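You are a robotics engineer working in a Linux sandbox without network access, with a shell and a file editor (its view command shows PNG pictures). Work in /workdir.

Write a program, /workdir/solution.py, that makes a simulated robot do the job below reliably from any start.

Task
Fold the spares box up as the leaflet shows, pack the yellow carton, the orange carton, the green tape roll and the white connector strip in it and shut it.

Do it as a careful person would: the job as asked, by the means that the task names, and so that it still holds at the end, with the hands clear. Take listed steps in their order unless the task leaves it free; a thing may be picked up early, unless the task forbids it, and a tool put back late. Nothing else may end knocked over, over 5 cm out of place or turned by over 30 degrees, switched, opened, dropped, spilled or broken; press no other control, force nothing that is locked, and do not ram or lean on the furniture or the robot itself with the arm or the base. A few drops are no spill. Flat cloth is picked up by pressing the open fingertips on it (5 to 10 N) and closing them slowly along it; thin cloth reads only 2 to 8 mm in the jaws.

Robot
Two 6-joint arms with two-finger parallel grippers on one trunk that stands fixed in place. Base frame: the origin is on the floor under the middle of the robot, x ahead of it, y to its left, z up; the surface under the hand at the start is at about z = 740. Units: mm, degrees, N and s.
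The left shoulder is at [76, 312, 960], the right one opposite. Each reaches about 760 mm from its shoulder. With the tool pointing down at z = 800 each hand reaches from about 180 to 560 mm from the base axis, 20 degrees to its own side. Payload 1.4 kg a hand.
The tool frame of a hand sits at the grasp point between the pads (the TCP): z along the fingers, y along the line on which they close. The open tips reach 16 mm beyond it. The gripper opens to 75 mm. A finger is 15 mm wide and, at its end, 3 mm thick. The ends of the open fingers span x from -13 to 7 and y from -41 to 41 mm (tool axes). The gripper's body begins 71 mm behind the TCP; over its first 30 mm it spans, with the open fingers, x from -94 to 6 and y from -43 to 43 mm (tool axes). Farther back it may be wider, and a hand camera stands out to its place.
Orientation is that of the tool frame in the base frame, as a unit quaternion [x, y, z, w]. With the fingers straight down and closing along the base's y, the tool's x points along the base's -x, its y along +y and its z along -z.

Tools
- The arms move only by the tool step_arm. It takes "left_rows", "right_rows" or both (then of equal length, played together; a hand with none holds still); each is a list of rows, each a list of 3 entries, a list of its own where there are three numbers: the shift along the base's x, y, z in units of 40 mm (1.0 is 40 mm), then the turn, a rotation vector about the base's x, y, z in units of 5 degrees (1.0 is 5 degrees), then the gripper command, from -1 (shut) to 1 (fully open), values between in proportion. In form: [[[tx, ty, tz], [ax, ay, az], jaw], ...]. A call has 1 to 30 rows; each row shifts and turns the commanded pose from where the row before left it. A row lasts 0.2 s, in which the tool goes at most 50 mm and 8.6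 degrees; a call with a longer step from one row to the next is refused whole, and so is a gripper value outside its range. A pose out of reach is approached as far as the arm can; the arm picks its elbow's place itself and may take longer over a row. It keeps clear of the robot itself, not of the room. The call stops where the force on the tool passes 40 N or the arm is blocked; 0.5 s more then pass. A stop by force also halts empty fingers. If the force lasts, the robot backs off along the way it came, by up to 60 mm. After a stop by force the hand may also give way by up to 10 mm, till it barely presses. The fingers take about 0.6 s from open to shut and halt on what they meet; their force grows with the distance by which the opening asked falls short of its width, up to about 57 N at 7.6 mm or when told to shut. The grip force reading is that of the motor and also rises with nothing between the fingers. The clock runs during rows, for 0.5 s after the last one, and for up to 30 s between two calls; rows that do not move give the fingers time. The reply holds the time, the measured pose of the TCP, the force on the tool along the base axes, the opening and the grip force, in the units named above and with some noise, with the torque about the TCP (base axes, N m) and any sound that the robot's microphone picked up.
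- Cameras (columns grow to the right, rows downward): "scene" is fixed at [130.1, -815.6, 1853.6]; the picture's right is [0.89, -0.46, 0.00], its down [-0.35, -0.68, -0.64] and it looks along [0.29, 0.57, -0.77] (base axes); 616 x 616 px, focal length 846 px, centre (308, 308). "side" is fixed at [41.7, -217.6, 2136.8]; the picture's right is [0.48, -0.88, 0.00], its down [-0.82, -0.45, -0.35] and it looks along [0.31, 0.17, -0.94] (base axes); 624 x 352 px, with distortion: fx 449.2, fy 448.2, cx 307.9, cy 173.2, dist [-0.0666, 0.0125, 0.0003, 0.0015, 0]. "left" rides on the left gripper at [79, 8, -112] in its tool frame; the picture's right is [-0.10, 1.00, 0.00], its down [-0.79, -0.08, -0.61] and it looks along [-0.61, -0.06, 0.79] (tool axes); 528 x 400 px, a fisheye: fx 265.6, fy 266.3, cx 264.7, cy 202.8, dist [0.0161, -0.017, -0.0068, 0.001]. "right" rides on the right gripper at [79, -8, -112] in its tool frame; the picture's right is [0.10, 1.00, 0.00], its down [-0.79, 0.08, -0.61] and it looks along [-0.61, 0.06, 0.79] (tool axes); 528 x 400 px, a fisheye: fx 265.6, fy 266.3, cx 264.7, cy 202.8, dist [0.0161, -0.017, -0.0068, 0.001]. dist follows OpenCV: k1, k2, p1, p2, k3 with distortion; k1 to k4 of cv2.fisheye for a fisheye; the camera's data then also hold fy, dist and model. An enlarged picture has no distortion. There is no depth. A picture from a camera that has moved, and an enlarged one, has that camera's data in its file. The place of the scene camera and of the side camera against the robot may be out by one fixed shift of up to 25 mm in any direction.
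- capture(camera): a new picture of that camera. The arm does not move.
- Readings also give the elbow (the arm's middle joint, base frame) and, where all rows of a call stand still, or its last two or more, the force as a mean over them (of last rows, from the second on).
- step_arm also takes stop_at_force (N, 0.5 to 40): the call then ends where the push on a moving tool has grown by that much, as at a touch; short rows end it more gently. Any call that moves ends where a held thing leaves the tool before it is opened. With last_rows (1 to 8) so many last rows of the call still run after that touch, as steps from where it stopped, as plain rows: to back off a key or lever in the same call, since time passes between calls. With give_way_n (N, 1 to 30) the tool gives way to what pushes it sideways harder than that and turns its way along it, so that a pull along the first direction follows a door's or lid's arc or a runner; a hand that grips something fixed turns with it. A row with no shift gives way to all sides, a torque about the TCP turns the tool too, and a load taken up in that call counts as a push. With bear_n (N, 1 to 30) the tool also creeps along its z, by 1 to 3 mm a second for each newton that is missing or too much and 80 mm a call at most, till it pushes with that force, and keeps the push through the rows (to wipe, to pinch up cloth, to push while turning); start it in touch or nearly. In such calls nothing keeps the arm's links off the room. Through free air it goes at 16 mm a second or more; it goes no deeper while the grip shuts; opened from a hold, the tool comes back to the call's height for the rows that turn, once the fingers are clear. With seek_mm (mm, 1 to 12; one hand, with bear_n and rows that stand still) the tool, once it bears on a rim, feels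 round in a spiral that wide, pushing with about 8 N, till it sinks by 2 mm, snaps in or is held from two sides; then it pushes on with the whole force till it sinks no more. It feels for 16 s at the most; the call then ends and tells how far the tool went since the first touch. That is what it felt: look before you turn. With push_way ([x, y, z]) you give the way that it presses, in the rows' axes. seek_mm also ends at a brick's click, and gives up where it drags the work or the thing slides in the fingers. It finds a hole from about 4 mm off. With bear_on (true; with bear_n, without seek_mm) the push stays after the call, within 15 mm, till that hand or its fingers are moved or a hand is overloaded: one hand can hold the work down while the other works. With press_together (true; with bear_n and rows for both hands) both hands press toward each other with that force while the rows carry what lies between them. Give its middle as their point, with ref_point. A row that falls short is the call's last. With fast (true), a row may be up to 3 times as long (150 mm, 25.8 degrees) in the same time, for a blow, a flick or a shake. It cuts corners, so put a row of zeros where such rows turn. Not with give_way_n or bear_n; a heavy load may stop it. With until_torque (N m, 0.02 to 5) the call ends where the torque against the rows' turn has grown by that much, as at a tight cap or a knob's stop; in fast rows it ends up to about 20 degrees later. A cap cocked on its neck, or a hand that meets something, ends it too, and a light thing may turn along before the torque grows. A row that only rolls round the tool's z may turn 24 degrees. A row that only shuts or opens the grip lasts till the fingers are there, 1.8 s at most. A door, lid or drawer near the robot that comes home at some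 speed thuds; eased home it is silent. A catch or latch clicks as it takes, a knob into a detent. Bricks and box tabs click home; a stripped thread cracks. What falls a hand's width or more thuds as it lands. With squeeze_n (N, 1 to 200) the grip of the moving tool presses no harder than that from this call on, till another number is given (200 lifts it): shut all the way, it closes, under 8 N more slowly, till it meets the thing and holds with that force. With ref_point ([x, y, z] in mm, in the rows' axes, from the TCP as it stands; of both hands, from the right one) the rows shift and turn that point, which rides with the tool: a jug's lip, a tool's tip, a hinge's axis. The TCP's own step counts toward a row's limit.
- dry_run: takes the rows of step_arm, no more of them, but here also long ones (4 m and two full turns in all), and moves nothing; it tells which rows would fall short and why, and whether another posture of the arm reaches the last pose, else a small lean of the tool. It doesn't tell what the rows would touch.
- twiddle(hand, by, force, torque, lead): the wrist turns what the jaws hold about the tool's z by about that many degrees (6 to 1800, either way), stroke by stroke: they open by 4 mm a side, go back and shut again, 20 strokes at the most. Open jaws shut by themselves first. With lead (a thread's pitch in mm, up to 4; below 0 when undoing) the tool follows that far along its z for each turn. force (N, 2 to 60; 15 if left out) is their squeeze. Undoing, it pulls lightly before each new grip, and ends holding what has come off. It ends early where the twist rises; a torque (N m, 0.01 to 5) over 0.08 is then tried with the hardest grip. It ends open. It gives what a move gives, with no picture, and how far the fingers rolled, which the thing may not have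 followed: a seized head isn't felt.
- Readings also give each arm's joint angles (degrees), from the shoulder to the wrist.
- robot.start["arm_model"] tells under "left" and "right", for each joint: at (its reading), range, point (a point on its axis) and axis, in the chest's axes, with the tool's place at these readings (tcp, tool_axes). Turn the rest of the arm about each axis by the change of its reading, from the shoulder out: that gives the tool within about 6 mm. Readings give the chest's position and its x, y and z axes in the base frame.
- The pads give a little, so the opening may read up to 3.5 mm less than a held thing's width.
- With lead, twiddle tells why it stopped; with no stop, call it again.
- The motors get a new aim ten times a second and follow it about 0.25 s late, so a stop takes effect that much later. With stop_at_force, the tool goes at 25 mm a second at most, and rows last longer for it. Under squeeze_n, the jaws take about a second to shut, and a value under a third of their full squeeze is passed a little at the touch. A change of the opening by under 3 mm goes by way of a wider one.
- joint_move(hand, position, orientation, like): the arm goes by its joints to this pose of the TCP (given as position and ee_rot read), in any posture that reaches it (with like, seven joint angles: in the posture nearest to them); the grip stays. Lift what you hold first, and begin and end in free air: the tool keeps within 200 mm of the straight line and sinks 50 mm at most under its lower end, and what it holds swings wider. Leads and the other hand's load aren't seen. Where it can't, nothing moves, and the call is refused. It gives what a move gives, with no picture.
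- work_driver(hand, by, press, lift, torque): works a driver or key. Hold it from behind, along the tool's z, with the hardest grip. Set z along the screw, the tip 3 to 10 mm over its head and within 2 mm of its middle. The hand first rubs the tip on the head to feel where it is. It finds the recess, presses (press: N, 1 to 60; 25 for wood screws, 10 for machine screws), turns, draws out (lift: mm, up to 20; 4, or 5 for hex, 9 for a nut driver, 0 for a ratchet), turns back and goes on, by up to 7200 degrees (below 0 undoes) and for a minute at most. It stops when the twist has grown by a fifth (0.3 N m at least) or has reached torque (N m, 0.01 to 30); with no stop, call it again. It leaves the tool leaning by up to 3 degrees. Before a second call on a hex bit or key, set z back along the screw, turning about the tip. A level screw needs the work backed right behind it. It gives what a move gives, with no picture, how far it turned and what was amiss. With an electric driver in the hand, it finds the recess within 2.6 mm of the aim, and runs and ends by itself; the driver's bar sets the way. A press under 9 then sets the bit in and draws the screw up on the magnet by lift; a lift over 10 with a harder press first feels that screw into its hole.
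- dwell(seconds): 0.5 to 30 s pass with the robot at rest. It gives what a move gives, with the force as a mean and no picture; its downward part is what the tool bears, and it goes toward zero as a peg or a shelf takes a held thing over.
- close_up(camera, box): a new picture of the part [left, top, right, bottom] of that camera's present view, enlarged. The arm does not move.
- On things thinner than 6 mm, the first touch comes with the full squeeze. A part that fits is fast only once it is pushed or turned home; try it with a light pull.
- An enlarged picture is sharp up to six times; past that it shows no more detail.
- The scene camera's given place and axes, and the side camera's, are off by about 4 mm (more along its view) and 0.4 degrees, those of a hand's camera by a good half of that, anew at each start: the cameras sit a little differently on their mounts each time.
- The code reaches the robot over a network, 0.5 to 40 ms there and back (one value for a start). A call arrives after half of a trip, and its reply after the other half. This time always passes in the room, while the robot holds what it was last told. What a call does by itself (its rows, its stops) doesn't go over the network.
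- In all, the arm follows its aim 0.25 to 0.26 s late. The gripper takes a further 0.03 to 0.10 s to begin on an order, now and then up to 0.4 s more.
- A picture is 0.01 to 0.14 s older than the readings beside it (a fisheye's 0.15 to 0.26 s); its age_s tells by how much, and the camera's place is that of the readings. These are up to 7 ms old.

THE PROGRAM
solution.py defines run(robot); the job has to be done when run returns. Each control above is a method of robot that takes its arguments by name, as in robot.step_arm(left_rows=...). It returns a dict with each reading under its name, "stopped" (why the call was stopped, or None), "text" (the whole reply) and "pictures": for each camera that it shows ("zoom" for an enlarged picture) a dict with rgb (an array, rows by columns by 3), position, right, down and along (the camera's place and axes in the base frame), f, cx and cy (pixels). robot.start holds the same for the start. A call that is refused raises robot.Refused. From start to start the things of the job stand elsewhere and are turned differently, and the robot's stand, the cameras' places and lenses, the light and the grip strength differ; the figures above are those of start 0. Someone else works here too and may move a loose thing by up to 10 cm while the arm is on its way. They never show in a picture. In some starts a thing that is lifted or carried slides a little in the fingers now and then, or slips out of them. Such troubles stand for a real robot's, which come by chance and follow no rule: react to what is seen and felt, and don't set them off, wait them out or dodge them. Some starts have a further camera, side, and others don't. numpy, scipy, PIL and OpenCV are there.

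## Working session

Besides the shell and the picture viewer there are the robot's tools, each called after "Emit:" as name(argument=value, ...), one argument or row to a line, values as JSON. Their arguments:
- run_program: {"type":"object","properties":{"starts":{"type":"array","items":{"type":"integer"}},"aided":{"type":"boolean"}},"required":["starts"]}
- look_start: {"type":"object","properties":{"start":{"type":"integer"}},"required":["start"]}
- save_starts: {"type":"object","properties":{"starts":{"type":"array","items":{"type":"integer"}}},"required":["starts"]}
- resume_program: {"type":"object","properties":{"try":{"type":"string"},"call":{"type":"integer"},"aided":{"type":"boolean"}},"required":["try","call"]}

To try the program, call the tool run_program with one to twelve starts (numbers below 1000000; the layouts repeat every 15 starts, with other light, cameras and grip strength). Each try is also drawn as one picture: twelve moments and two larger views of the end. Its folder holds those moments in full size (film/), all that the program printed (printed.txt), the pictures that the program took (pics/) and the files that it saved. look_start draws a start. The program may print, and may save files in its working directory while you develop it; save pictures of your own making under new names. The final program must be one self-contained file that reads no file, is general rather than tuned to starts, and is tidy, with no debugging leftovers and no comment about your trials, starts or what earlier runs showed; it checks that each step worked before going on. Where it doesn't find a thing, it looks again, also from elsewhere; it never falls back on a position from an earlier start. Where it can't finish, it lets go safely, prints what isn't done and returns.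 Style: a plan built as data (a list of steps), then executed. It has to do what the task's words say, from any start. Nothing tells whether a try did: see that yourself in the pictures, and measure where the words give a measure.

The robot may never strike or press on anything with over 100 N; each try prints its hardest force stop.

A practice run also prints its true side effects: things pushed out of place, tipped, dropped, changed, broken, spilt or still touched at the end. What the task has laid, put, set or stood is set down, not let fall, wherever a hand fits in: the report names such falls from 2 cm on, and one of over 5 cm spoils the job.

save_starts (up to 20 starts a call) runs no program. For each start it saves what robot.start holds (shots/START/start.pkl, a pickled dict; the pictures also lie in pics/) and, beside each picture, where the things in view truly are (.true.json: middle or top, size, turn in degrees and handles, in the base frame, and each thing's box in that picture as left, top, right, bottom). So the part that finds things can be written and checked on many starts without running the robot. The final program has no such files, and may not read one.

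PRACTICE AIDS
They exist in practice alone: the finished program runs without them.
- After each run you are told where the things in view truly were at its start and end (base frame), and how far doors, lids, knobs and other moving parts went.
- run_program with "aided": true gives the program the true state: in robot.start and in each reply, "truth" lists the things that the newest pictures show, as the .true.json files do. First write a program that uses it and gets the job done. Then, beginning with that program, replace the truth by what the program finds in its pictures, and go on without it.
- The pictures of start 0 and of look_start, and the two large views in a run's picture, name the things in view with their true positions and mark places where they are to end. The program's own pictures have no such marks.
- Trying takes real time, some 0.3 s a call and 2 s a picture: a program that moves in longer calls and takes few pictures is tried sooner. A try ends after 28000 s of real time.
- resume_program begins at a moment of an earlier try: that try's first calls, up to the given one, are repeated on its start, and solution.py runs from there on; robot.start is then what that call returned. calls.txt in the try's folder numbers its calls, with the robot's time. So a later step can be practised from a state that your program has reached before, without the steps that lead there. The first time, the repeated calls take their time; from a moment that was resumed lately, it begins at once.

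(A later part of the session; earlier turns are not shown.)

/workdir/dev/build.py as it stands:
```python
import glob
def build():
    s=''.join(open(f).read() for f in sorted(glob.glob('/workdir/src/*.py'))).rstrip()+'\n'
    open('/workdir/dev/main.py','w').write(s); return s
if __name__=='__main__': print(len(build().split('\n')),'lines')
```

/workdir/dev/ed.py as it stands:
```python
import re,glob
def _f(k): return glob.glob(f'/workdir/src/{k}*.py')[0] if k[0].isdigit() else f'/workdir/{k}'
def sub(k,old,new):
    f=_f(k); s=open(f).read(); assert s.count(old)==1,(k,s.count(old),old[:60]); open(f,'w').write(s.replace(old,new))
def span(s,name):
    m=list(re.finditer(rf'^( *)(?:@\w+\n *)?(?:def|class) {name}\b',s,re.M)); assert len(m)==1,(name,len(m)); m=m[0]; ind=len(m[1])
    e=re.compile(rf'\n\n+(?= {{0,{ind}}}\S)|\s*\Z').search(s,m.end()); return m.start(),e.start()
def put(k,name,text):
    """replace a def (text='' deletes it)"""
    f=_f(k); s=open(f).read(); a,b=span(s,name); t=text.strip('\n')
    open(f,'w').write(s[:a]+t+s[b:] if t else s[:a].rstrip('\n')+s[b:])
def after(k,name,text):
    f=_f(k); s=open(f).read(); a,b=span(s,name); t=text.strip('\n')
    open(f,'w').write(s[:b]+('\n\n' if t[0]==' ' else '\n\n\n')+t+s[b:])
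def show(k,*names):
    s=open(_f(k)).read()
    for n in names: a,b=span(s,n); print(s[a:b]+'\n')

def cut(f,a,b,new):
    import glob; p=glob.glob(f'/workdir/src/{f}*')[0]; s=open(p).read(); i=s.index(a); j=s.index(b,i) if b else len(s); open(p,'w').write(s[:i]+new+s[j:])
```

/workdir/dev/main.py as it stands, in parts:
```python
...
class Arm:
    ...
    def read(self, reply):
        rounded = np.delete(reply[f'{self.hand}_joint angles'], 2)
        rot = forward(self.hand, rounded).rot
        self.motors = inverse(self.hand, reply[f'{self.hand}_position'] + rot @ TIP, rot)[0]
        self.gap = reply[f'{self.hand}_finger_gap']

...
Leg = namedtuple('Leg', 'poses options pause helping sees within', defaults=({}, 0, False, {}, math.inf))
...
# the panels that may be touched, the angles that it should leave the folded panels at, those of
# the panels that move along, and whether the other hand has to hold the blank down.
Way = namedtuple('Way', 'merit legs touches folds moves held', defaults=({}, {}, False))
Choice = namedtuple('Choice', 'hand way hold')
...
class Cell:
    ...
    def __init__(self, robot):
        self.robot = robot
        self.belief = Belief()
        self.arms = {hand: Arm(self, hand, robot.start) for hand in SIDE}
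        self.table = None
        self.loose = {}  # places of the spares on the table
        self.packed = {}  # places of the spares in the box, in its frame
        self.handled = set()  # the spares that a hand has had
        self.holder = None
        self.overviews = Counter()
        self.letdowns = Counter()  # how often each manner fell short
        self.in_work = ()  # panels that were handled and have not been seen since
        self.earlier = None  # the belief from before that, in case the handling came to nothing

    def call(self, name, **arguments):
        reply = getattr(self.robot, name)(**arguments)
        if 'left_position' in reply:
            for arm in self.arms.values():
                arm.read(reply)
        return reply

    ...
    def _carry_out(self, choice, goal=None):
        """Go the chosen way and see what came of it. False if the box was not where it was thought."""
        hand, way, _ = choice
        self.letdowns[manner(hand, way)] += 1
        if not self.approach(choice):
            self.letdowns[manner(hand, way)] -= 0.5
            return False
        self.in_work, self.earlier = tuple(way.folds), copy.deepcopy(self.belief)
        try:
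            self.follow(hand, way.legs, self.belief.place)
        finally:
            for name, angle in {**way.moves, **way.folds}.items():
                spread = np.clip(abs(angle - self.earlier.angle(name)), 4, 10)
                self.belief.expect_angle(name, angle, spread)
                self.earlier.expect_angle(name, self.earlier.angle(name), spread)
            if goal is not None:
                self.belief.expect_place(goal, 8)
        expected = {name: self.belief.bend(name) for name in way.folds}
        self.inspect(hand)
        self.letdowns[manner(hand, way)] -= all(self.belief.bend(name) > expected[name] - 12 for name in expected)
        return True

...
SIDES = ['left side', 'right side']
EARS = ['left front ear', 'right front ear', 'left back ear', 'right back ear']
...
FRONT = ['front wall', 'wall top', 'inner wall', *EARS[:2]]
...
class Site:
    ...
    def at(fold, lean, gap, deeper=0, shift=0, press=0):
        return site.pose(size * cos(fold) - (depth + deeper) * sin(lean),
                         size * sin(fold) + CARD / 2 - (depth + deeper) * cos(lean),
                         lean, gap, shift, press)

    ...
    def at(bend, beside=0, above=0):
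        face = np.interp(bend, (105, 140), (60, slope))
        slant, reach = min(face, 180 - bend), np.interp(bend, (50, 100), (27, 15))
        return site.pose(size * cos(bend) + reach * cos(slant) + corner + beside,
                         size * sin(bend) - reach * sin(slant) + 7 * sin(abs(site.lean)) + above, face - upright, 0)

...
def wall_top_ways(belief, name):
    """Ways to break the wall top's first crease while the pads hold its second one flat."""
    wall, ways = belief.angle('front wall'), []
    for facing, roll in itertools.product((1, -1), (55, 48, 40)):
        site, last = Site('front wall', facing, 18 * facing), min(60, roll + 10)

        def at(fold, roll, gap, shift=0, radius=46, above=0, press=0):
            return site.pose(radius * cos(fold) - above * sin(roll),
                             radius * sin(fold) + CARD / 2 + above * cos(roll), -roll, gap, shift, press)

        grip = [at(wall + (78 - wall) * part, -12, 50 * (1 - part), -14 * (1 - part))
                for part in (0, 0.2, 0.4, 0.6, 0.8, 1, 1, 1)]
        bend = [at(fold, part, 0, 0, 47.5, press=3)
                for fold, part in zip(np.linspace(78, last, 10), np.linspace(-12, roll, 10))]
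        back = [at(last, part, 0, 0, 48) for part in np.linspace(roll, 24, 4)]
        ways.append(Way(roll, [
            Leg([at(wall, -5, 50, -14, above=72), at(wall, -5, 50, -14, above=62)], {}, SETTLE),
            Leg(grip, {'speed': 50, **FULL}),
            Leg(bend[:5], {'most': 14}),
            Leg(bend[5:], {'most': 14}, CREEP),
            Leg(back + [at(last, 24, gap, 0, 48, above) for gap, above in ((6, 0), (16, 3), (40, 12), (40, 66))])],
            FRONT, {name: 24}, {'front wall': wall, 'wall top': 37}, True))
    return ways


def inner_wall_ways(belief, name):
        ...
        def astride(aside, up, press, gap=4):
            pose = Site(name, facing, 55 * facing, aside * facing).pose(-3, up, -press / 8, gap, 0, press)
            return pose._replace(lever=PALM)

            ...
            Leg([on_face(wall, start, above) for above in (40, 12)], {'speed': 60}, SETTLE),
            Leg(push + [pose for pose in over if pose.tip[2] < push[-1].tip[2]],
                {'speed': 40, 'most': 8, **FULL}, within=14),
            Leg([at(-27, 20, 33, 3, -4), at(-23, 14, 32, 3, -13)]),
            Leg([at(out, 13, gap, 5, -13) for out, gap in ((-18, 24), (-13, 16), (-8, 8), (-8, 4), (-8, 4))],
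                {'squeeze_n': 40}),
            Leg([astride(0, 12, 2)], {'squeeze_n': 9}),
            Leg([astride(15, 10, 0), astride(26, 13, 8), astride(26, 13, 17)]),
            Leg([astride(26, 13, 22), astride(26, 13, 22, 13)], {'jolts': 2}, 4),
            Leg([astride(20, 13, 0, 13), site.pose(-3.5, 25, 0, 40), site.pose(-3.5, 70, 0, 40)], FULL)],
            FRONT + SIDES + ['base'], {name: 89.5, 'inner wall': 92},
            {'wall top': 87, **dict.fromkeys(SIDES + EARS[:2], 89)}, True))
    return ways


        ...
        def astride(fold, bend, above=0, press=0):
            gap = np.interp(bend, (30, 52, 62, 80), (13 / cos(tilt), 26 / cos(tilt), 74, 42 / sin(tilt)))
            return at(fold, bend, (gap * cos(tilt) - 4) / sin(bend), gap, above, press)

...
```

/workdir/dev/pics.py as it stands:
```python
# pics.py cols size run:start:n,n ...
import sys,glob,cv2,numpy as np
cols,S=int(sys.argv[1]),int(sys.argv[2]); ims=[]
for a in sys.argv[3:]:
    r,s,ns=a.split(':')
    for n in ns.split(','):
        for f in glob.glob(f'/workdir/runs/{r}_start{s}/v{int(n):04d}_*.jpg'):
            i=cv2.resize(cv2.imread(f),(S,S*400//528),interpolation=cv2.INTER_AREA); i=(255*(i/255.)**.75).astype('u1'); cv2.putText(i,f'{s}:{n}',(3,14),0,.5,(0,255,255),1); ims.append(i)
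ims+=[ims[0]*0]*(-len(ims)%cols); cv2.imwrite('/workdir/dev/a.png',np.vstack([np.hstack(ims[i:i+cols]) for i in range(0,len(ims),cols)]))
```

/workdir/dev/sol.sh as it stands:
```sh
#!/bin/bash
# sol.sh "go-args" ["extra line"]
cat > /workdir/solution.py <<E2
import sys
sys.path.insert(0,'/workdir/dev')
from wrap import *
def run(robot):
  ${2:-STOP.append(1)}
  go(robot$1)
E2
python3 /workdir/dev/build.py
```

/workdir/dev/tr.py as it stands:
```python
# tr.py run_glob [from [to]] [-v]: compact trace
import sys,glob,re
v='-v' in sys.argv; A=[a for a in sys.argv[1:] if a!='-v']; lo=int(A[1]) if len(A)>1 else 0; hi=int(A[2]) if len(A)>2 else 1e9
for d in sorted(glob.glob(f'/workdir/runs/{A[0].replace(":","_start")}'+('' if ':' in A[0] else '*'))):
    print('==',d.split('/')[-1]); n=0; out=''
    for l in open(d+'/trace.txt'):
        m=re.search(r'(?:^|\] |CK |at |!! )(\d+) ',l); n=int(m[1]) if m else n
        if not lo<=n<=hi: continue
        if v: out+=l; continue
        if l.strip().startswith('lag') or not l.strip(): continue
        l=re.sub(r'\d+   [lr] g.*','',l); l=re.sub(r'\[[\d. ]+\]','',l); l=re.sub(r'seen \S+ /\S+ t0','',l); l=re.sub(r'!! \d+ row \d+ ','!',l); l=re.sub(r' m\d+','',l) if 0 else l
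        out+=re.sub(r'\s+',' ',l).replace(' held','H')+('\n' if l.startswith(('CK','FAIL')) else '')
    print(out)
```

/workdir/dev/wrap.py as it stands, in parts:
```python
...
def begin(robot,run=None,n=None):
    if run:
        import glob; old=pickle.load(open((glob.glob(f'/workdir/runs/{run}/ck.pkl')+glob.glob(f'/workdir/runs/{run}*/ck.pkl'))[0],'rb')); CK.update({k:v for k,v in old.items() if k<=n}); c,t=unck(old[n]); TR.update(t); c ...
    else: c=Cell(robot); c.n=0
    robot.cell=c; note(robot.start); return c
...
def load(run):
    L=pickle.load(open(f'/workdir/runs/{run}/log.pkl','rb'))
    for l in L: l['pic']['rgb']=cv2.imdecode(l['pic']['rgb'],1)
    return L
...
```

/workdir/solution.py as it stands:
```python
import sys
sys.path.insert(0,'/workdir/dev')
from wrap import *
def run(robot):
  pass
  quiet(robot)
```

```bash
cd /workdir/runs; grep -h -o "heard:[^']*" */trace.txt */printed.txt | sort | uniq -c | sort -rn | head; for f in */trace.txt; do n=$(grep -c 'click' $f); s=$(grep -c 'step 6' $f); [ "$n" != "$s" ] && echo $f $n $s; done; grep -l "heard: click'" */trace.txt */printed.txt | head -20; cat ../src/50_motion.py
```

```text
     58 heard: click, click
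      1 heard: thud
125_start214/trace.txt 0 1
# ---------------------------------------------------------------- moving the arms

# A true fingertip pose with the jaws' gap, the force to press with, and the point at which
# that force acts, from the middle of the fingertips in the tool's axes.
Pose = namedtuple('Pose', 'tip rot gap force lever', defaults=(np.zeros(3), np.zeros(3)))
Row = namedtuple('Row', 'entries aim gap number')
AIM_LOW, AIM_HIGH = JOINT_LOW + (0.5, 0.5, 16, 0.5, 0.5, 0.5), JOINT_HIGH - 0.5
LEAST_JAW_STEP = 3.05
FULL = {'squeeze_n': 200}


def between(first, second, part):
    rot = turn(rotvec(second.rot @ first.rot.T) * part) @ first.rot
    return Pose(*(a + (b - a) * part for a, b in zip(first, second)))._replace(rot=rot)


def placed(pose, place):
    """A pose of the box frame in the base frame."""
    rot = rz(place[2])
    return Pose(rot @ pose.tip + (place[0], place[1], TABLE), rot @ pose.rot, pose.gap,
                rot @ pose.force, pose.lever)


def drawn_back(pose, distance):
    """The pose moved back along the fingers."""
    return pose._replace(tip=pose.tip - distance * pose.rot[:, 2])


def pose_balls(hand, pose):
    return arm_balls(hand, inverse(hand, pose.tip, pose.rot)[0], pose.gap)


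def bearing(hand, point):
    """Direction in which a point lies from the arm's first joint."""
    return atan(point[1] - 300 * SIDE[hand], point[0] - 60)


def raised(hand, pose, height):
    """The pose at least so high over the table, leaning out as far as the arm needs."""
    tip = np.array([*pose.tip[:2], max(pose.tip[2], TABLE + height)])
    axis = rz(bearing(hand, tip))[:, 1]
    for lean in sorted(range(-60, 41, 4), key=abs):
        rot = turn(axis * lean) @ pose.rot
        q, margin = inverse(hand, tip, rot)
        if margin > 5 and shelf_clearance(arm_balls(hand, q, pose.gap)) > 8:
            return Pose(tip, rot, pose.gap)
    raise Failed(f'the {hand} hand cannot rise over {tip.round()}')


class Arm:
    """Drives one soft arm along true poses, making up for its errors and its friction."""

    def __init__(self, cell, hand, reply):
        self.cell, self.hand = cell, hand
        self.way = np.zeros(6)
        self.read(reply)
        self.restart(self.gap)

    def read(self, reply):
        rounded = np.delete(reply[f'{self.hand}_joint angles'], 2)
        rot = forward(self.hand, rounded).rot
        self.motors = inverse(self.hand, reply[f'{self.hand}_position'] + rot @ TIP, rot)[0]
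        self.gap = reply[f'{self.hand}_finger_gap']

    def restart(self, gap):
        """After a stop the robot aims at the pose that it has got to."""
        self.aim, self.last_turn = self.motors.copy(), self.motors.copy()
        self.trim, self.asked_gap = np.zeros(6), gap
        self.goal = self.pose()._replace(gap=gap)

    def resume(self):
        """A stop of the other hand ends this hand's push too, so take it up again."""
        goal = self.goal
        self.restart(self.asked_gap)
        if goal.force.any():
            self.move(goal)

    def joints(self):
        chain = forward(self.hand, self.motors)
        return self.motors + self.cell.belief.joint_error(self.hand, chain, self.way)

    def pose(self):
        return Pose(*forward(self.hand, self.joints())[:2], self.gap)

    def balls(self):
        return arm_balls(self.hand, self.joints(), self.gap)

    def _aim_for(self, pose):
        """Motor aim that brings the hand to the pose, coming from the pose before."""
        q, margin = inverse(self.hand, pose.tip, pose.rot)
        if margin < -1:
            raise Failed(f'{pose.tip.round()} is out of the {self.hand} hand\'s reach')
        chain, error = forward(self.hand, q), self.cell.belief.joint_error
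        step = q - error(self.hand, chain, 0) - self.last_turn
        step[abs(step) < 0.12] = 0
        self.trim *= np.exp(-abs(step) / 3) * (step * self.way >= 0)
        self.way = np.where(step != 0, np.sign(step), self.way)
        self.last_turn += step
        load = joint_torques(chain, pose.tip + pose.rot @ pose.lever, pose.force)
        return (q - error(self.hand, chain, self.way) + self.way * JOINT_FRICTION + self.trim
                + load / JOINT_STIFFNESS)

    def _rows(self, aims):
        """Rows that lead through (motor aim, gap) pairs, each with where it leaves the arm."""
        before, asked = self.aim, self.asked_gap
        for number, (aim, gap) in enumerate(aims + aims[-1:]):
            aim = np.clip(aim, AIM_LOW, AIM_HIGH)
            if abs(gap - asked) > LEAST_JAW_STEP or gap in (0, JAW_OPEN):
                asked = gap
            start, end = forward(self.hand, before), forward(self.hand, aim)
            count = 1 + int(max(length(end.tip - start.tip) / 44,
                                length(rotvec(end.rot @ start.rot.T)) / 8))
            for q in np.linspace(before, aim, count + 1)[1:]:
                end = forward(self.hand, q)
                shift = end.tip - start.tip - (end.rot - start.rot) @ TIP
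                entries = [(shift / 40).tolist(), (rotvec(end.rot @ start.rot.T) / 5).tolist(),
                           float(np.clip(2 * asked / JAW_OPEN - 1, -1, 1))]
                yield Row(entries, q, asked, min(number, len(aims) - 1))
                start = end
            before = aim

    def _play(self, aims, options):
        """Send (motor aim, gap) pairs to the robot. Gives how many were done before any stop."""
        rows = list(self._rows(aims))
        while rows:
            sent = [row.entries for row in rows[:30]]
            reply = self.cell.call('step_arm', **{f'{self.hand}_rows': sent}, **options)
            cut = (re.search(r'row (\d+)', reply['stopped'] or '')
                   or re.search(r'as the arm can: row (\d+)', reply['text']))
            count = min(int(cut[1]), len(sent)) if cut else len(sent)
            _, self.aim, self.asked_gap, done = rows[count - 1]
            if reply['stopped']:
                self.restart(self.asked_gap)
                self.cell.arms[OTHER[self.hand]].resume()
                return done
            rows = rows[count:]
        return len(aims)

    def _steps(self, poses, speed, spin):
        """The way from the present goal through the poses, one pose for each row."""
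        steps = []
        for start, pose in zip((self.goal, *poses), poses):
            seconds = max(length(pose.tip - start.tip) / speed,
                          length(rotvec(pose.rot @ start.rot.T)) / spin,
                          length(pose.force - start.force) / 25)
            count = max(1, math.ceil(seconds / 0.2 - 1e-6))
            steps += [between(start, pose, i / count) for i in range(1, count)] + [pose]
        return steps

    def move(self, *poses, speed=120, spin=30, jolts=0, **options):
        """Go through the poses on straight lines, going on after so many stops at most.

        The robot takes a wrist that bends far within one call for a blocked arm, so the load
        is raised over several calls. Gives False if the robot stopped short of the last pose.
        """
        while poses and jolts >= 0:
            poses = self._steps(poses, speed, spin)
            bends = [np.cross(pose.force, pose.rot[:, 2]) for pose in (self.goal, *poses)]
            count = next((i for i in range(1, len(poses)) if length(bends[i + 1] - bends[0]) > 5),
                         len(poses))
            aims = [(self._aim_for(pose), pose.gap) for pose in poses[:count]]
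            self.goal = poses[count - 1]
            done = self._play(aims, options)
            jolts -= done < count
            poses = poses[done:]
        return not poses

    def work(self, *poses, **options):
        """Move in touch with something, where a short jolt may stop the robot."""
        if not self.move(*poses, jolts=5, **options):
            raise Failed(f'the {self.hand} hand met too much force')

    def shortfall(self):
        """The force that would bring the point that presses onto its goal."""
        chain = forward(self.hand, self.joints())
        point, goal = (p.tip + p.rot @ self.goal.lever for p in (chain, self.goal))
        levers = np.cross(chain.axes, point - chain.points)
        return np.linalg.solve(levers.T / JOINT_STIFFNESS @ levers * RAD / 1000, goal - point)

    def drive(self, *poses, most, **options):
        """Go through the poses one by one, adding the force that it takes to keep to them."""
        added = self.goal.force - poses[0].force
        for pose in poses:
            self.work(pose._replace(force=pose.force + added), **options)
            added = added + 0.7 * self.shortfall()
            added *= min(1, most / (length(added) + 1e-9))

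    def settle(self, tolerance=1.2):
        """Creep onto the goal in free air."""
        for _ in range(3):
            if length(self.pose().tip - self.goal.tip) < tolerance:
                return
            miss = inverse(self.hand, self.goal.tip, self.goal.rot)[0] - self.joints()
            miss[abs(miss) < (0.08, 0.08, 0.1, 0.15, 0.2, 0.5)] = 0
            aim, way = self.aim, self.way
            self._aim_for(self.goal)
            self.way = np.where(miss != 0, np.sign(miss), way)
            self.trim = np.zeros(6)
            plain = self._aim_for(self.goal)
            self.trim = np.where(self.way == way, aim + miss - plain, -0.15 * self.way * JOINT_FRICTION)
            self._play([(plain + self.trim, self.goal.gap)] * 2, {})

    def route(self, pose, height):
        """Poses that lead over everything on the table to the given one."""
        ends = [raised(self.hand, end, height) for end in (self.goal, pose)]
        root = np.array([60, 300 * SIDE[self.hand], TABLE + height + 150])
        need = min(5, *(self.cell.room_for(self.hand, end) - 3 for end in ends))
        for detour in ([], [end._replace(tip=0.7 * end.tip + 0.3 * root) for end in ends], [self.rest_pose()]):
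            with contextlib.suppress(Failed):
                stops = [raised(self.hand, stop, height) for stop in (ends[0], *detour, ends[1])]
                joints = [inverse(self.hand, stop.tip, stop.rot)[0] for stop in stops]
                path = [raised(self.hand, Pose(*forward(self.hand, q)[:2], pose.gap), height)
                        for first, second in zip(joints, joints[1:])
                        for q in np.linspace(first, second, 2 + int(abs(second - first).max() / 6))[1:]]
                if all(self.cell.room_for(self.hand, step) >= need for step in path):
                    return [ends[0], *path, pose]
        raise Failed(f'no clear way for the {self.hand} hand')

    def travel(self, pose, height=0):
        path = self.route(pose, max(height, self.cell.safe_height()))
        if not self.move(*path, speed=200, spin=38):
            raise Failed(f'the {self.hand} hand was stopped on its way')
        true_aim = self.motors + self.way * JOINT_FRICTION
        if abs(true_aim - self.aim).max() > 2:
            self.aim = true_aim
            self.move(pose)

    def visit(self, pose, height, on_the_way=0):
        """Go to a pose at that height to look from there. False if there is no room or no way."""
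        try:
            pose = raised(self.hand, pose, height)
            self.route(pose, max(on_the_way, self.cell.safe_height()))
        except Failed:
            return False
        if roomy := self.cell.room_for(self.hand, pose) > 5:
            self.travel(pose, on_the_way)
        return roomy

    def rest_pose(self):
        return Pose(np.array([300.0, 340 * SIDE[self.hand], 950]), DOWN, self.goal.gap)

    def park(self):
        if length(self.goal.tip - self.rest_pose().tip) > 5:
            self.travel(self.rest_pose())

    def withdraw(self):
        """End any push, open the jaws a little and back away."""
        loose = self.pose()._replace(gap=min(self.gap + 20, JAW_OPEN))
        with contextlib.suppress(Failed):
            self.move(loose, loose, drawn_back(loose, 50), speed=60, jolts=3, **FULL)
        self.park()
```

```bash
cd /workdir/dev; export OMP_NUM_THREADS=1 OPENBLAS_NUM_THREADS=1; python3 - <<'EOF'
from ed import *
sub('60',"""# the panels that move along, and whether the other hand has to hold the blank down.
Way = namedtuple('Way', 'merit legs touches folds moves held', defaults=({}, {}, False))""",
"""# the panels that move along, whether the other hand has to hold the blank down, and the angles
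# that the panels spring back to if a click is due but is not heard.
Way = namedtuple('Way', 'merit legs touches folds moves held sprung', defaults=({}, {}, False, {}))""")
sub('60',"""        self.holder = None
        self.overviews""","""        self.holder = None
        self.clicked = False  # whether the tabs have been heard to go home
        self.overviews""")
sub('60',"""        if 'left_position' in reply:
""","""        self.clicked |= bool(re.search('heard:.*click', reply['text']))
        if 'left_position' in reply:
""")
sub('60',"""            for name, angle in {**way.moves, **way.folds}.items():
""","""            outcome = way.sprung if way.sprung and not self.clicked else {**way.moves, **way.folds}
            for name, angle in outcome.items():
""")
sub('70',"""        grip = [at(wall + (78 - wall) * part, -12, 50 * (1 - part), -14 * (1 - part))
                for part in (0, 0.2, 0.4, 0.6, 0.8, 1, 1, 1)]""",
"""        grip = [at(wall + (78 - wall) * part, -12, 50 * (1 - part), -14 * (1 - part))
                ._replace(force=-1.8 * part * site.axes[:, 0]) for part in (0, 0.2, 0.4, 0.6, 0.8, 1, 1, 1)]""")
sub('70',"""            Leg([astride(26, 13, 22), astride(26, 13, 22, 13)], {'jolts': 2}, 4),
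""","""            *(Leg([astride(26, 13, 22)] * 3 + [astride(26, 13, 22, 13)], {'jolts': 2, 'squeeze_n': squeeze}, 3)
              for squeeze in (9, 30)),
""")
sub('70',"""            {'wall top': 87, **dict.fromkeys(SIDES + EARS[:2], 89)}, True))""",
"""            {'wall top': 87, **dict.fromkeys(SIDES + EARS[:2], 89)}, True, dict(zip(FRONT, (52, 48, 62)))))""")
s=open('wrap.py').read()
s=s.replace("c.earlier=getattr(c,'earlier',None);","c.earlier=getattr(c,'earlier',None); c.clicked=getattr(c,'clicked',c.step>6);")
open('wrap.py','w').write(s)
EOF
./sol.sh ",'125_start214',356,verb={6:[1]},last=6" "STOP.append(1); NCO[0]=2"; python3 tr.py 125:216 255 365 | cut -c1-250; python3 - <<'EOF'
import pickle
for r in ('214','216'): print(sorted(k for k in pickle.load(open(f'/workdir/runs/125_start{r}/ck.pkl','rb')) if 250<k<400))
EOF
```

```text
2189 lines
== 125_start216
[r fw m50H] 273 fw=63/50 wt=0/1 iw=14/36 CK 273 step 4 
[r iw m55H] 295 fw=61/50 wt=1/2 iw=26/44 [r iw m55H] 317 fw=60/? wt=36/22 iw=6/39 [r iw m55H] 343 fw=58/50 wt=38/22 iw=-1/32 [r iw m55H] 364 fw=58/50 wt=37/37 iw=8/24 CK 364 step 5 

[251, 269, 296, 322, 333, 356, 389]
[273, 295, 317, 343, 364, 396]
```

Emit:
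resume_program(
  try="125_start214",
  call=356,
  aided=true,
)

```text
start 214: the program ran to its end; ended at 942 s after 33 calls; force stops 0; side effects: sb box lid is still touched; picture: runs/126_start214/film.png
truly, at the start (base frame, mm): spares box middle [515.0, -170.0, 741.0], turned 167.0 degrees; yellow carton middle [491.0, 222.0, 749.0], turned 39.0 degrees; spares box inside top [515.0, -172.0, 743.0], turned 167.0 degrees; orange carton middle [463.0, 66.0, 749.0], turned -63.0 degrees; green tape roll middle [603.0, 177.0, 749.0], turned 12.0 degrees; white connector strip middle [623.0, 52.0, 748.0], turned 62.0 degrees; spares box right side middle [408.0, -145.0, 741.0], turned to 0.0 degrees (shut 90.0, open 0.0); spares box right back ear middle [384.0, -247.0, 741.0], turned to 0.0 degrees (shut 90.0, open 0.0); spares box right front ear middle [433.0, -40.0, 741.0], turned to -0.0 degrees (shut 90.0, open 0.0); spares box back wall middle [491.0, -273.0, 741.0], turned to -0.0 degrees (shut 90.0, open 0.0); rusty burr middle [405.0, 425.0, 755.0], turned -90.0 degrees; spares box right lid wing middle [369.0, -351.0, 741.0], turned to 0.0 degrees (shut 90.0, open 0.0); brass thumb nut middle [405.0, 515.0, 747.0], turned -90.0 degrees; spares box front wall middle [540.0, -67.0, 741.0], turned to -0.0 degrees (shut 90.0, open 0.0); ring burr middle [405.0, 590.0, 752.0], turned -90.0 degrees; spares box wall top middle [546.0, -41.0, 741.0], turned to -0.0 degrees (shut 90.0, open 0.0)
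truly, at the end (base frame, mm): spares box middle [437.0, 49.0, 742.0], turned 175.0 degrees; yellow carton middle [491.0, 222.0, 749.0], turned 39.0 degrees; spares box inside top [437.0, 47.0, 743.0], turned 175.0 degrees; orange carton middle [364.0, 344.0, 749.0], turned -89.0 degrees; green tape roll middle [603.0, 177.0, 749.0], turned 12.0 degrees; white connector strip middle [623.0, 52.0, 748.0], turned 62.0 degrees; spares box lid middle [419.0, -157.0, 741.0], turned to 0.1 degrees (shut 90.0, open 0.0); spares box back wall middle [428.0, -56.0, 741.0], turned to -0.1 degrees (shut 90.0, open 0.0); spares box right lid wing middle [319.0, -151.0, 742.0], turned to 0.2 degrees (shut 90.0, open 0.0); spares box lid flap middle [411.0, -252.0, 741.0], turned to 0.1 degrees (shut 90.0, open 0.0); spares box left lid wing middle [519.0, -168.0, 742.0], turned to 0.3 degrees (shut 90.0, open 0.0); spares box wall top middle [443.0, 127.0, 790.0], turned to 81.3 degrees (shut 90.0, open 0.0); spares box front wall middle [444.0, 130.0, 766.0], turned to 89.5 degrees (shut 90.0, open 0.0); spares box inner wall middle [443.0, 123.0, 767.0], turned to 97.7 degrees (shut 90.0, open 0.0); spares box right back ear middle [370.0, -24.0, 766.0], turned to 90.1 degrees (shut 90.0, open 0.0); spares box right front ear middle [386.0, 132.0, 766.0], turned to 89.6 degrees (shut 90.0, open 0.0)
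truly, parts that move: spares box right side turns from 90 (shut) to 0 (open) degrees: 0 at the start, 0 to 141.6 on the way, 88.9 at the end; spares box right back ear turns from 90 (shut) to 0 (open) degrees: 0 at the start, -11.6 to 152.3 on the way, 90.1 at the end; spares box right front ear turns from 90 (shut) to 0 (open) degrees: -0 at the start, -11.4 to 140.1 on the way, 89.6 at the end; spares box back wall turns from 90 (shut) to 0 (open) degrees: -0 at the start, -1 to 6.7 on the way, -0.1 at the end; spares box right lid wing turns from 90 (shut) to 0 (open) degrees: 0 at the start, 0 to 0.2 on the way, 0.2 at the end; spares box front wall turns from 90 (shut) to 0 (open) degrees: -0 at the start, -1 to 90.6 on the way, 89.5 at the end; spares box wall top turns from 90 (shut) to 0 (open) degrees: -0 at the start, -3.6 to 81.5 on the way, 81.3 at the end; spares box lid turns from 90 (shut) to 0 (open) degrees: 0 at the start, -0.2 to 2.6 on the way, 0.1 at the end
[l fw m0 held]    !! 383  ['heard: click, click']
387   l g34/2N(-3,4,0)F-1,-1,-3 fw87 wt53 iw81 rfe89 rs86 | g34/2N(-3,8,-1) fw89 wt52 iw99 rfe90 rs86 | g13/37N(-4,1,3) fw91 wt58 iw121 lfe90 rfe90 rs88 | g9/7N(-2,4,2) fw90 wt59 iw120 lfe90 rfe90 rs88 | g9/7N(-8,4,-5) fw90 wt62 iw117 lfe90 rfe90 rs88 | g13/0N(-7,4,-6) fw90 wt70 iw109 lfe90 rfe90 rs88 | g13/0N(-6,3,-8) fw90 wt81 iw98 lfe90 rfe90 rs89 | g40/0N(-1,0,-2) fw90 wt81 iw98 rfe90 rs89
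389 seen 423,53,176 /437,49,175 t0 fw=89/90 wt=88/81 iw=102/98 lfe=89/? rfe=89/90 ls=90/? rs=90/? [165.  173.6]
CK 389 step 6
```

```bash
cd /workdir/dev; ./sol.sh ",'125_start216',273,verb={5:[1],6:[1]},last=6" "STOP.append(1); NCO[0]=4"
```

```text
2189 lines
```

Emit:
resume_program(
  try="125_start216",
  call=273,
  aided=true,
)

```text
start 216: the program ran to its end; ended at 876 s after 89 calls; force stops 0; side effects: none; picture: runs/127_start216/film.png
truly, at the start (base frame, mm): spares box middle [521.0, -153.0, 741.0], turned 33.0 degrees; yellow carton middle [566.0, 127.0, 749.0], turned -19.0 degrees; spares box inside top [520.0, -151.0, 743.0], turned 33.0 degrees; orange carton middle [399.0, 267.0, 749.0], turned -93.0 degrees; green tape roll middle [502.0, 213.0, 749.0], turned 167.0 degrees; white connector strip middle [630.0, 299.0, 748.0], turned -80.0 degrees; spares box left lid wing middle [322.0, -32.0, 741.0], turned to 0.0 degrees (shut 90.0, open 0.0); spares box left back ear middle [371.0, -125.0, 741.0], turned to 0.0 degrees (shut 90.0, open 0.0); spares box lid middle [408.0, 20.0, 741.0], turned to -0.0 degrees (shut 90.0, open 0.0); spares box back wall middle [463.0, -64.0, 741.0], turned to -0.0 degrees (shut 90.0, open 0.0); spares box left side middle [428.0, -213.0, 741.0], turned to 0.0 degrees (shut 90.0, open 0.0); rusty burr middle [405.0, 525.0, 755.0], turned -90.0 degrees; spares box lid flap middle [355.0, 100.0, 741.0], turned to 0.0 degrees (shut 90.0, open 0.0); new burr middle [450.0, 455.0, 755.0], turned -90.0 degrees; brass thumb nut middle [405.0, 615.0, 747.0], turned -90.0 degrees; spares box right lid wing middle [490.0, 78.0, 741.0], turned to 0.0 degrees (shut 90.0, open 0.0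)
truly, at the end (base frame, mm): spares box middle [439.0, -169.0, 742.0], turned 4.0 degrees; yellow carton middle [566.0, 127.0, 749.0], turned -19.0 degrees; spares box inside top [439.0, -167.0, 743.0], turned 4.0 degrees; orange carton middle [399.0, 267.0, 749.0], turned -93.0 degrees; green tape roll middle [502.0, 213.0, 749.0], turned 167.0 degrees; white connector strip middle [630.0, 299.0, 748.0], turned -80.0 degrees; spares box inner wall middle [447.0, -272.0, 805.0], turned to 26.1 degrees (shut 90.0, open 0.0); spares box left side middle [350.0, -176.0, 766.0], turned to 83.9 degrees (shut 90.0, open 0.0); spares box left back ear middle [371.0, -96.0, 768.0], turned to 90.6 degrees (shut 90.0, open 0.0); spares box left front ear middle [385.0, -255.0, 768.0], turned to 82.5 degrees (shut 90.0, open 0.0); spares box wall top middle [448.0, -282.0, 781.0], turned to 41.9 degrees (shut 90.0, open 0.0); spares box right side middle [529.0, -162.0, 765.0], turned to 80.3 degrees (shut 90.0, open 0.0); spares box right back ear middle [497.0, -86.0, 770.0], turned to 90.0 degrees (shut 90.0, open 0.0); spares box right front ear middle [507.0, -246.0, 770.0], turned to 83.0 degrees (shut 90.0, open 0.0); spares box front wall middle [446.0, -266.0, 760.0], turned to 48.3 degrees (shut 90.0, open 0.0); spares box back wall middle [431.0, -63.0, 742.0], turned to -0.2 degrees (shut 90.0, open 0.0)
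truly, parts that move: spares box left lid wing turns from 90 (shut) to 0 (open) degrees: 0 at the start, 0 to 0.1 on the way, 0.1 at the end; spares box left back ear turns from 90 (shut) to 0 (open) degrees: 0 at the start, -13.7 to 153 on the way, 90.6 at the end; spares box lid turns from 90 (shut) to 0 (open) degrees: -0 at the start, -0.1 to 4.4 on the way, -0 at the end; spares box back wall turns from 90 (shut) to 0 (open) degrees: -0 at the start, -1.1 to 7 on the way, -0.2 at the end; spares box left side turns from 90 (shut) to 0 (open) degrees: 0 at the start, 0 to 142.6 on the way, 83.9 at the end; spares box lid flap turns from 90 (shut) to 0 (open) degrees: 0 at the start, 0 to 0.7 on the way, 0.6 at the end; spares box right lid wing turns from 90 (shut) to 0 (open) degrees: 0 at the start, 0 to 0.7 on the way, 0.7 at the end; spares box right back ear turns from 90 (shut) to 0 (open) degrees: 0 at the start, -7.1 to 152 on the way, 90 at the end
[r iw m55 held] 292   r g2/50N(-2,-3,2) fw74 wt-1 iw6 | g3/51N(2,7,2)F1,0,-2 fw80 wt16 iw11 | g2/51N(1,0,-1)F0,-1,-2 fw58 wt76 iw12 | g40/0N(0,-3,-1) fw50 wt44 iw18
296 seen 432,-166,10 /432,-171,9 t0 fw=63/50 wt=38/44 iw=-2/18 [175.3 198.4]
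[r iw m55 held] 315   r g0/37N(-2,1,4) fw55 wt66 iw41 | g0/36N(1,-2,-1)F1,1,-4 fw42 wt69 iw42 | g0/36N(2,5,2)F0,2,-4 fw41 wt71 iw45 | g40/0N(-1,-2,-1) fw50 wt44 iw27
317 seen 432,-163,10 /432,-171,9 t0 fw=63/50 wt=37/44 iw=8/27 [224.  268.8]
CK 317 step 5
[r fw m0 held] 347   r g32/1N(1,-5,1)F0,2,-1 fw75 wt30 iw16 lfe86 rfe86 ls81 | g34/1N(-1,-7,-5) fw77 wt37 iw20 lfe87 rfe87 ls81 | g21/36N(-1,-10,1) fw80 wt27 iw28 lfe87 rfe87 ls80 | g21/11N(-2,-9,2) fw69 wt27 iw26 lfe84 rfe85 ls79 | g32/12N(35,-28,11) fw45 wt52 iw38 lfe70 rfe83 ls69 | g36/13N(34,-29,5) fw39 wt60 iw41 lfe68 rfe83 ls75 | g36/30N(33,-29,4) fw39 wt60 iw41 lfe69 rfe83 ls75 | g40/0N(0,-8,1) fw50 wt42 iw26 lfe76 ls69
351 seen 455,-160,14 /456,-167,13 t0 fw=51/50 wt=52/42 iw=14/26 lfe=82/76 rfe=82/83 ls=85/? rs=83/? [187.3 219.4]
[r slide 435,-160,5 m20] 360   r g44/0N(-4,-2,-1) | g2/51N(-3,-3,-1) | g44/0N(2,-1,3)
362 seen 439,-163,5 /439,-169,4 t0 l=0/? [251.  325.6]
```

```bash
cd /workdir/dev; export OMP_NUM_THREADS=1 OPENBLAS_NUM_THREADS=1; ls ../runs/127_start216 | tr '\n' ' '; python3 pics.py 3 528 125:216:273 127:216:277,294,296,317,320; for r in 118 119 125; do python3 tr.py $r | grep -oE '[0-9]+ fw=[0-9]+/[0-9?]+ wt=-?[0-9]+/[-0-9?]+ iw=-?[0-9]+/[-0-9?]+ (CK [0-9]+ step [45]|\[)' | sed -E 's/^[0-9]+ //; s/CK [0-9]+ step//' | tr '\n' ';'; echo; done
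```

```text
calls.txt ck.pkl film film.png log.pkl pics printed.txt solution.py v0275_r.jpg v0294_r.jpg v0296_r.jpg v0298_r.jpg v0317_r.jpg v0319_r.jpg v0349_r.jpg v0351_r.jpg v0357_r.jpg v0362_r.jpg fw=0/0 wt=0/0 iw=15/13 [;fw=62/52 wt=0/2 iw=16/33  4;fw=58/52 wt=5/46 iw=52/17  5;fw=0/1 wt=0/0 iw=16/16 [;fw=62/52 wt=0/1 iw=16/34  4;fw=58/52 wt=6/47 iw=52/15  5;fw=0/0 wt=0/0 iw=12/9 [;fw=54/? wt=0/1 iw=16/19  4;fw=53/51 wt=39/35 iw=12/19  5;fw=0/1 wt=0/0 iw=15/15 [;fw=53/? wt=0/1 iw=24/25  4;fw=52/? wt=36/23 iw=10/25 [;fw=51/? wt=37/23 iw=7/23 [;fw=51/? wt=37/23 iw=7/22 [;fw=50/? wt=36/23 iw=10/21 [;fw=50/51 wt=36/23 iw=8/20 [;fw=50/? wt=36/23 iw=8/20 [;fw=50/? wt=36/23 iw=6/18 [;fw=50/? wt=36/24 iw=6/18 [;fw=49/? wt=36/24 iw=6/17 [;fw=49/51 wt=36/24 iw=6/17 [;fw=49/? wt=36/24 iw=6/17 [;fw=49/? wt=37/24 iw=4/17 [;fw=50/? wt=36/24 iw=6/16 [;fw=50/? wt=36/25 iw=6/16 [;fw=50/51 wt=36/26 iw=6/16 [;fw=50/? wt=37/26 iw=5/16 [;fw=50/? wt=36/27 iw=8/16 [;fw=51/? wt=37/27 iw=5/16 [;fw=51/? wt=37/28 iw=6/16 [;fw=51/51 wt=36/30 iw=8/16 [;fw=50/? wt=36/31 iw=8/15 [;fw=50/50 wt=37/32 iw=8/15 [;fw=49/49 wt=37/45 iw=24/17  5;fw=0/0 wt=0/-1 iw=5/7 [;fw=52/52 wt=0/1 iw=26/26  4;fw=53/52 wt=38/45 iw=22/14  5;fw=0/0 wt=0/-1 iw=10/13 [;fw=54/52 wt=0/2 iw=28/31  4;fw=56/52 wt=-3/50 iw=63/10  5;fw=0/0 wt=0/-1 iw=8/8 [;fw=53/52 wt=0/1 iw=28/29  4;fw=53/52 wt=39/42 iw=18/18  5;fw=0/0 wt=0/0 iw=14/16 [;fw=62/52 wt=0/1 iw=15/33  4;fw=59/52 wt=5/51 iw=51/10  5;fw=47/52 wt=0/2 iw=41/32  4;fw=48/52 wt=38/51 iw=36/12  5;fw=0/0 wt=0/-1 iw=8/8 [;fw=44/? wt=0/1 iw=33/26  4;fw=45/48 wt=37/35 iw=30/22  5;fw=0/0 wt=0/-1 iw=12/14 [;fw=53/? wt=0/1 iw=23/26  4;fw=52/50 wt=38/33 iw=14/23  5;fw=0/0 wt=0/0 iw=15/15 [;fw=53/52 wt=0/1 iw=30/31  4;fw=55/53 wt=-2/49 iw=66/12  5;
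fw=0/0 wt=0/-1 iw=12/14 [;fw=52/52 wt=0/1 iw=34/34  4;fw=52/53 wt=38/49 iw=28/14  5;fw=0/0 wt=0/0 iw=15/15 [;fw=53/52 wt=0/1 iw=34/35  4;fw=52/53 wt=38/47 iw=28/16  5;fw=0/0 wt=0/0 iw=13/13 [;fw=53/? wt=0/1 iw=22/25  4;fw=52/48 wt=1/39 iw=56/21  5;fw=0/0 wt=0/0 iw=15/16 [;fw=52/? wt=0/1 iw=23/29  4;fw=47/43 wt=7/38 iw=54/27  5;fw=0/0 wt=0/0 iw=15/15 [;fw=54/52 wt=0/1 iw=28/32  4;fw=56/52 wt=-2/49 iw=63/12  5;fw=0/1 wt=0/0 iw=15/16 [;fw=54/52 wt=0/1 iw=24/27  4;fw=55/52 wt=-4/44 iw=65/17  5;fw=52/50 wt=0/1 iw=35/36  4;fw=54/51 wt=-1/48 iw=64/16  5;fw=0/0 wt=0/0 iw=9/11 [;fw=61/52 wt=0/1 iw=18/33  4;fw=58/52 wt=7/49 iw=51/13  5;fw=0/0 wt=0/-1 iw=13/14 [;fw=52/? wt=0/1 iw=24/26  4;fw=49/44 wt=4/42 iw=54/20  5;fw=52/49 wt=0/1 iw=26/30  4;fw=51/49 wt=37/40 iw=18/20  5;
fw=0/0 wt=0/0 iw=16/16 [;fw=62/52 wt=0/2 iw=16/34  4;fw=58/52 wt=7/47 iw=51/15  5;fw=0/0 wt=0/-1 iw=13/9 [;fw=52/50 wt=0/1 iw=34/37  4;fw=52/52 wt=38/48 iw=26/15  5;fw=0/0 wt=0/-1 iw=10/11 [;fw=45/? wt=0/2 iw=34/23  4;fw=45/45 wt=37/45 iw=24/16  5;fw=0/0 wt=0/-1 iw=13/13 [;fw=54/? wt=0/1 iw=24/28  4;fw=51/? wt=2/23 iw=46/28  5;fw=0/0 wt=0/-1 iw=14/14 [;fw=63/50 wt=0/1 iw=14/36  4;fw=61/50 wt=1/2 iw=26/44 [;fw=60/? wt=36/22 iw=6/39 [;fw=58/50 wt=38/22 iw=-1/32 [;fw=58/50 wt=37/37 iw=8/24  5;fw=0/0 wt=0/-2 iw=5/8 [;fw=54/52 wt=0/1 iw=24/27  4;fw=54/52 wt=37/47 iw=20/11  5;fw=0/0 wt=0/0 iw=15/15 [;fw=64/51 wt=0/1 iw=12/36  4;fw=63/52 wt=37/40 iw=0/22 [;fw=62/52 wt=37/40 iw=8/26  5;fw=0/0 wt=0/-1 iw=8/8 [;fw=0/0 wt=0/-1 iw=13/14 [;fw=52/52 wt=0/1 iw=27/28  4;fw=52/52 wt=39/40 iw=20/20  5;fw=0/0 wt=0/0 iw=14/15 [;fw=47/52 wt=0/1 iw=42/33  4;fw=48/52 wt=39/43 iw=34/20  5;fw=0/0 wt=0/0 iw=14/15 [;fw=54/? wt=0/1 iw=25/28  4;fw=51/46 wt=7/44 iw=55/23  5;fw=0/0 wt=0/-1 iw=13/14 [;fw=44/? wt=0/1 iw=34/26  4;fw=48/44 wt=-5/39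 iw=68/26  5;fw=0/0 wt=0/-1 iw=11/8 [;fw=52/52 wt=0/1 iw=30/30  4;fw=53/52 wt=37/38 iw=18/20  5;
```

```bash
cd /workdir/dev; python3 pics.py 3 528 125:216:273 127:216:275,294,296,317,319
```

```text
(no output)
```

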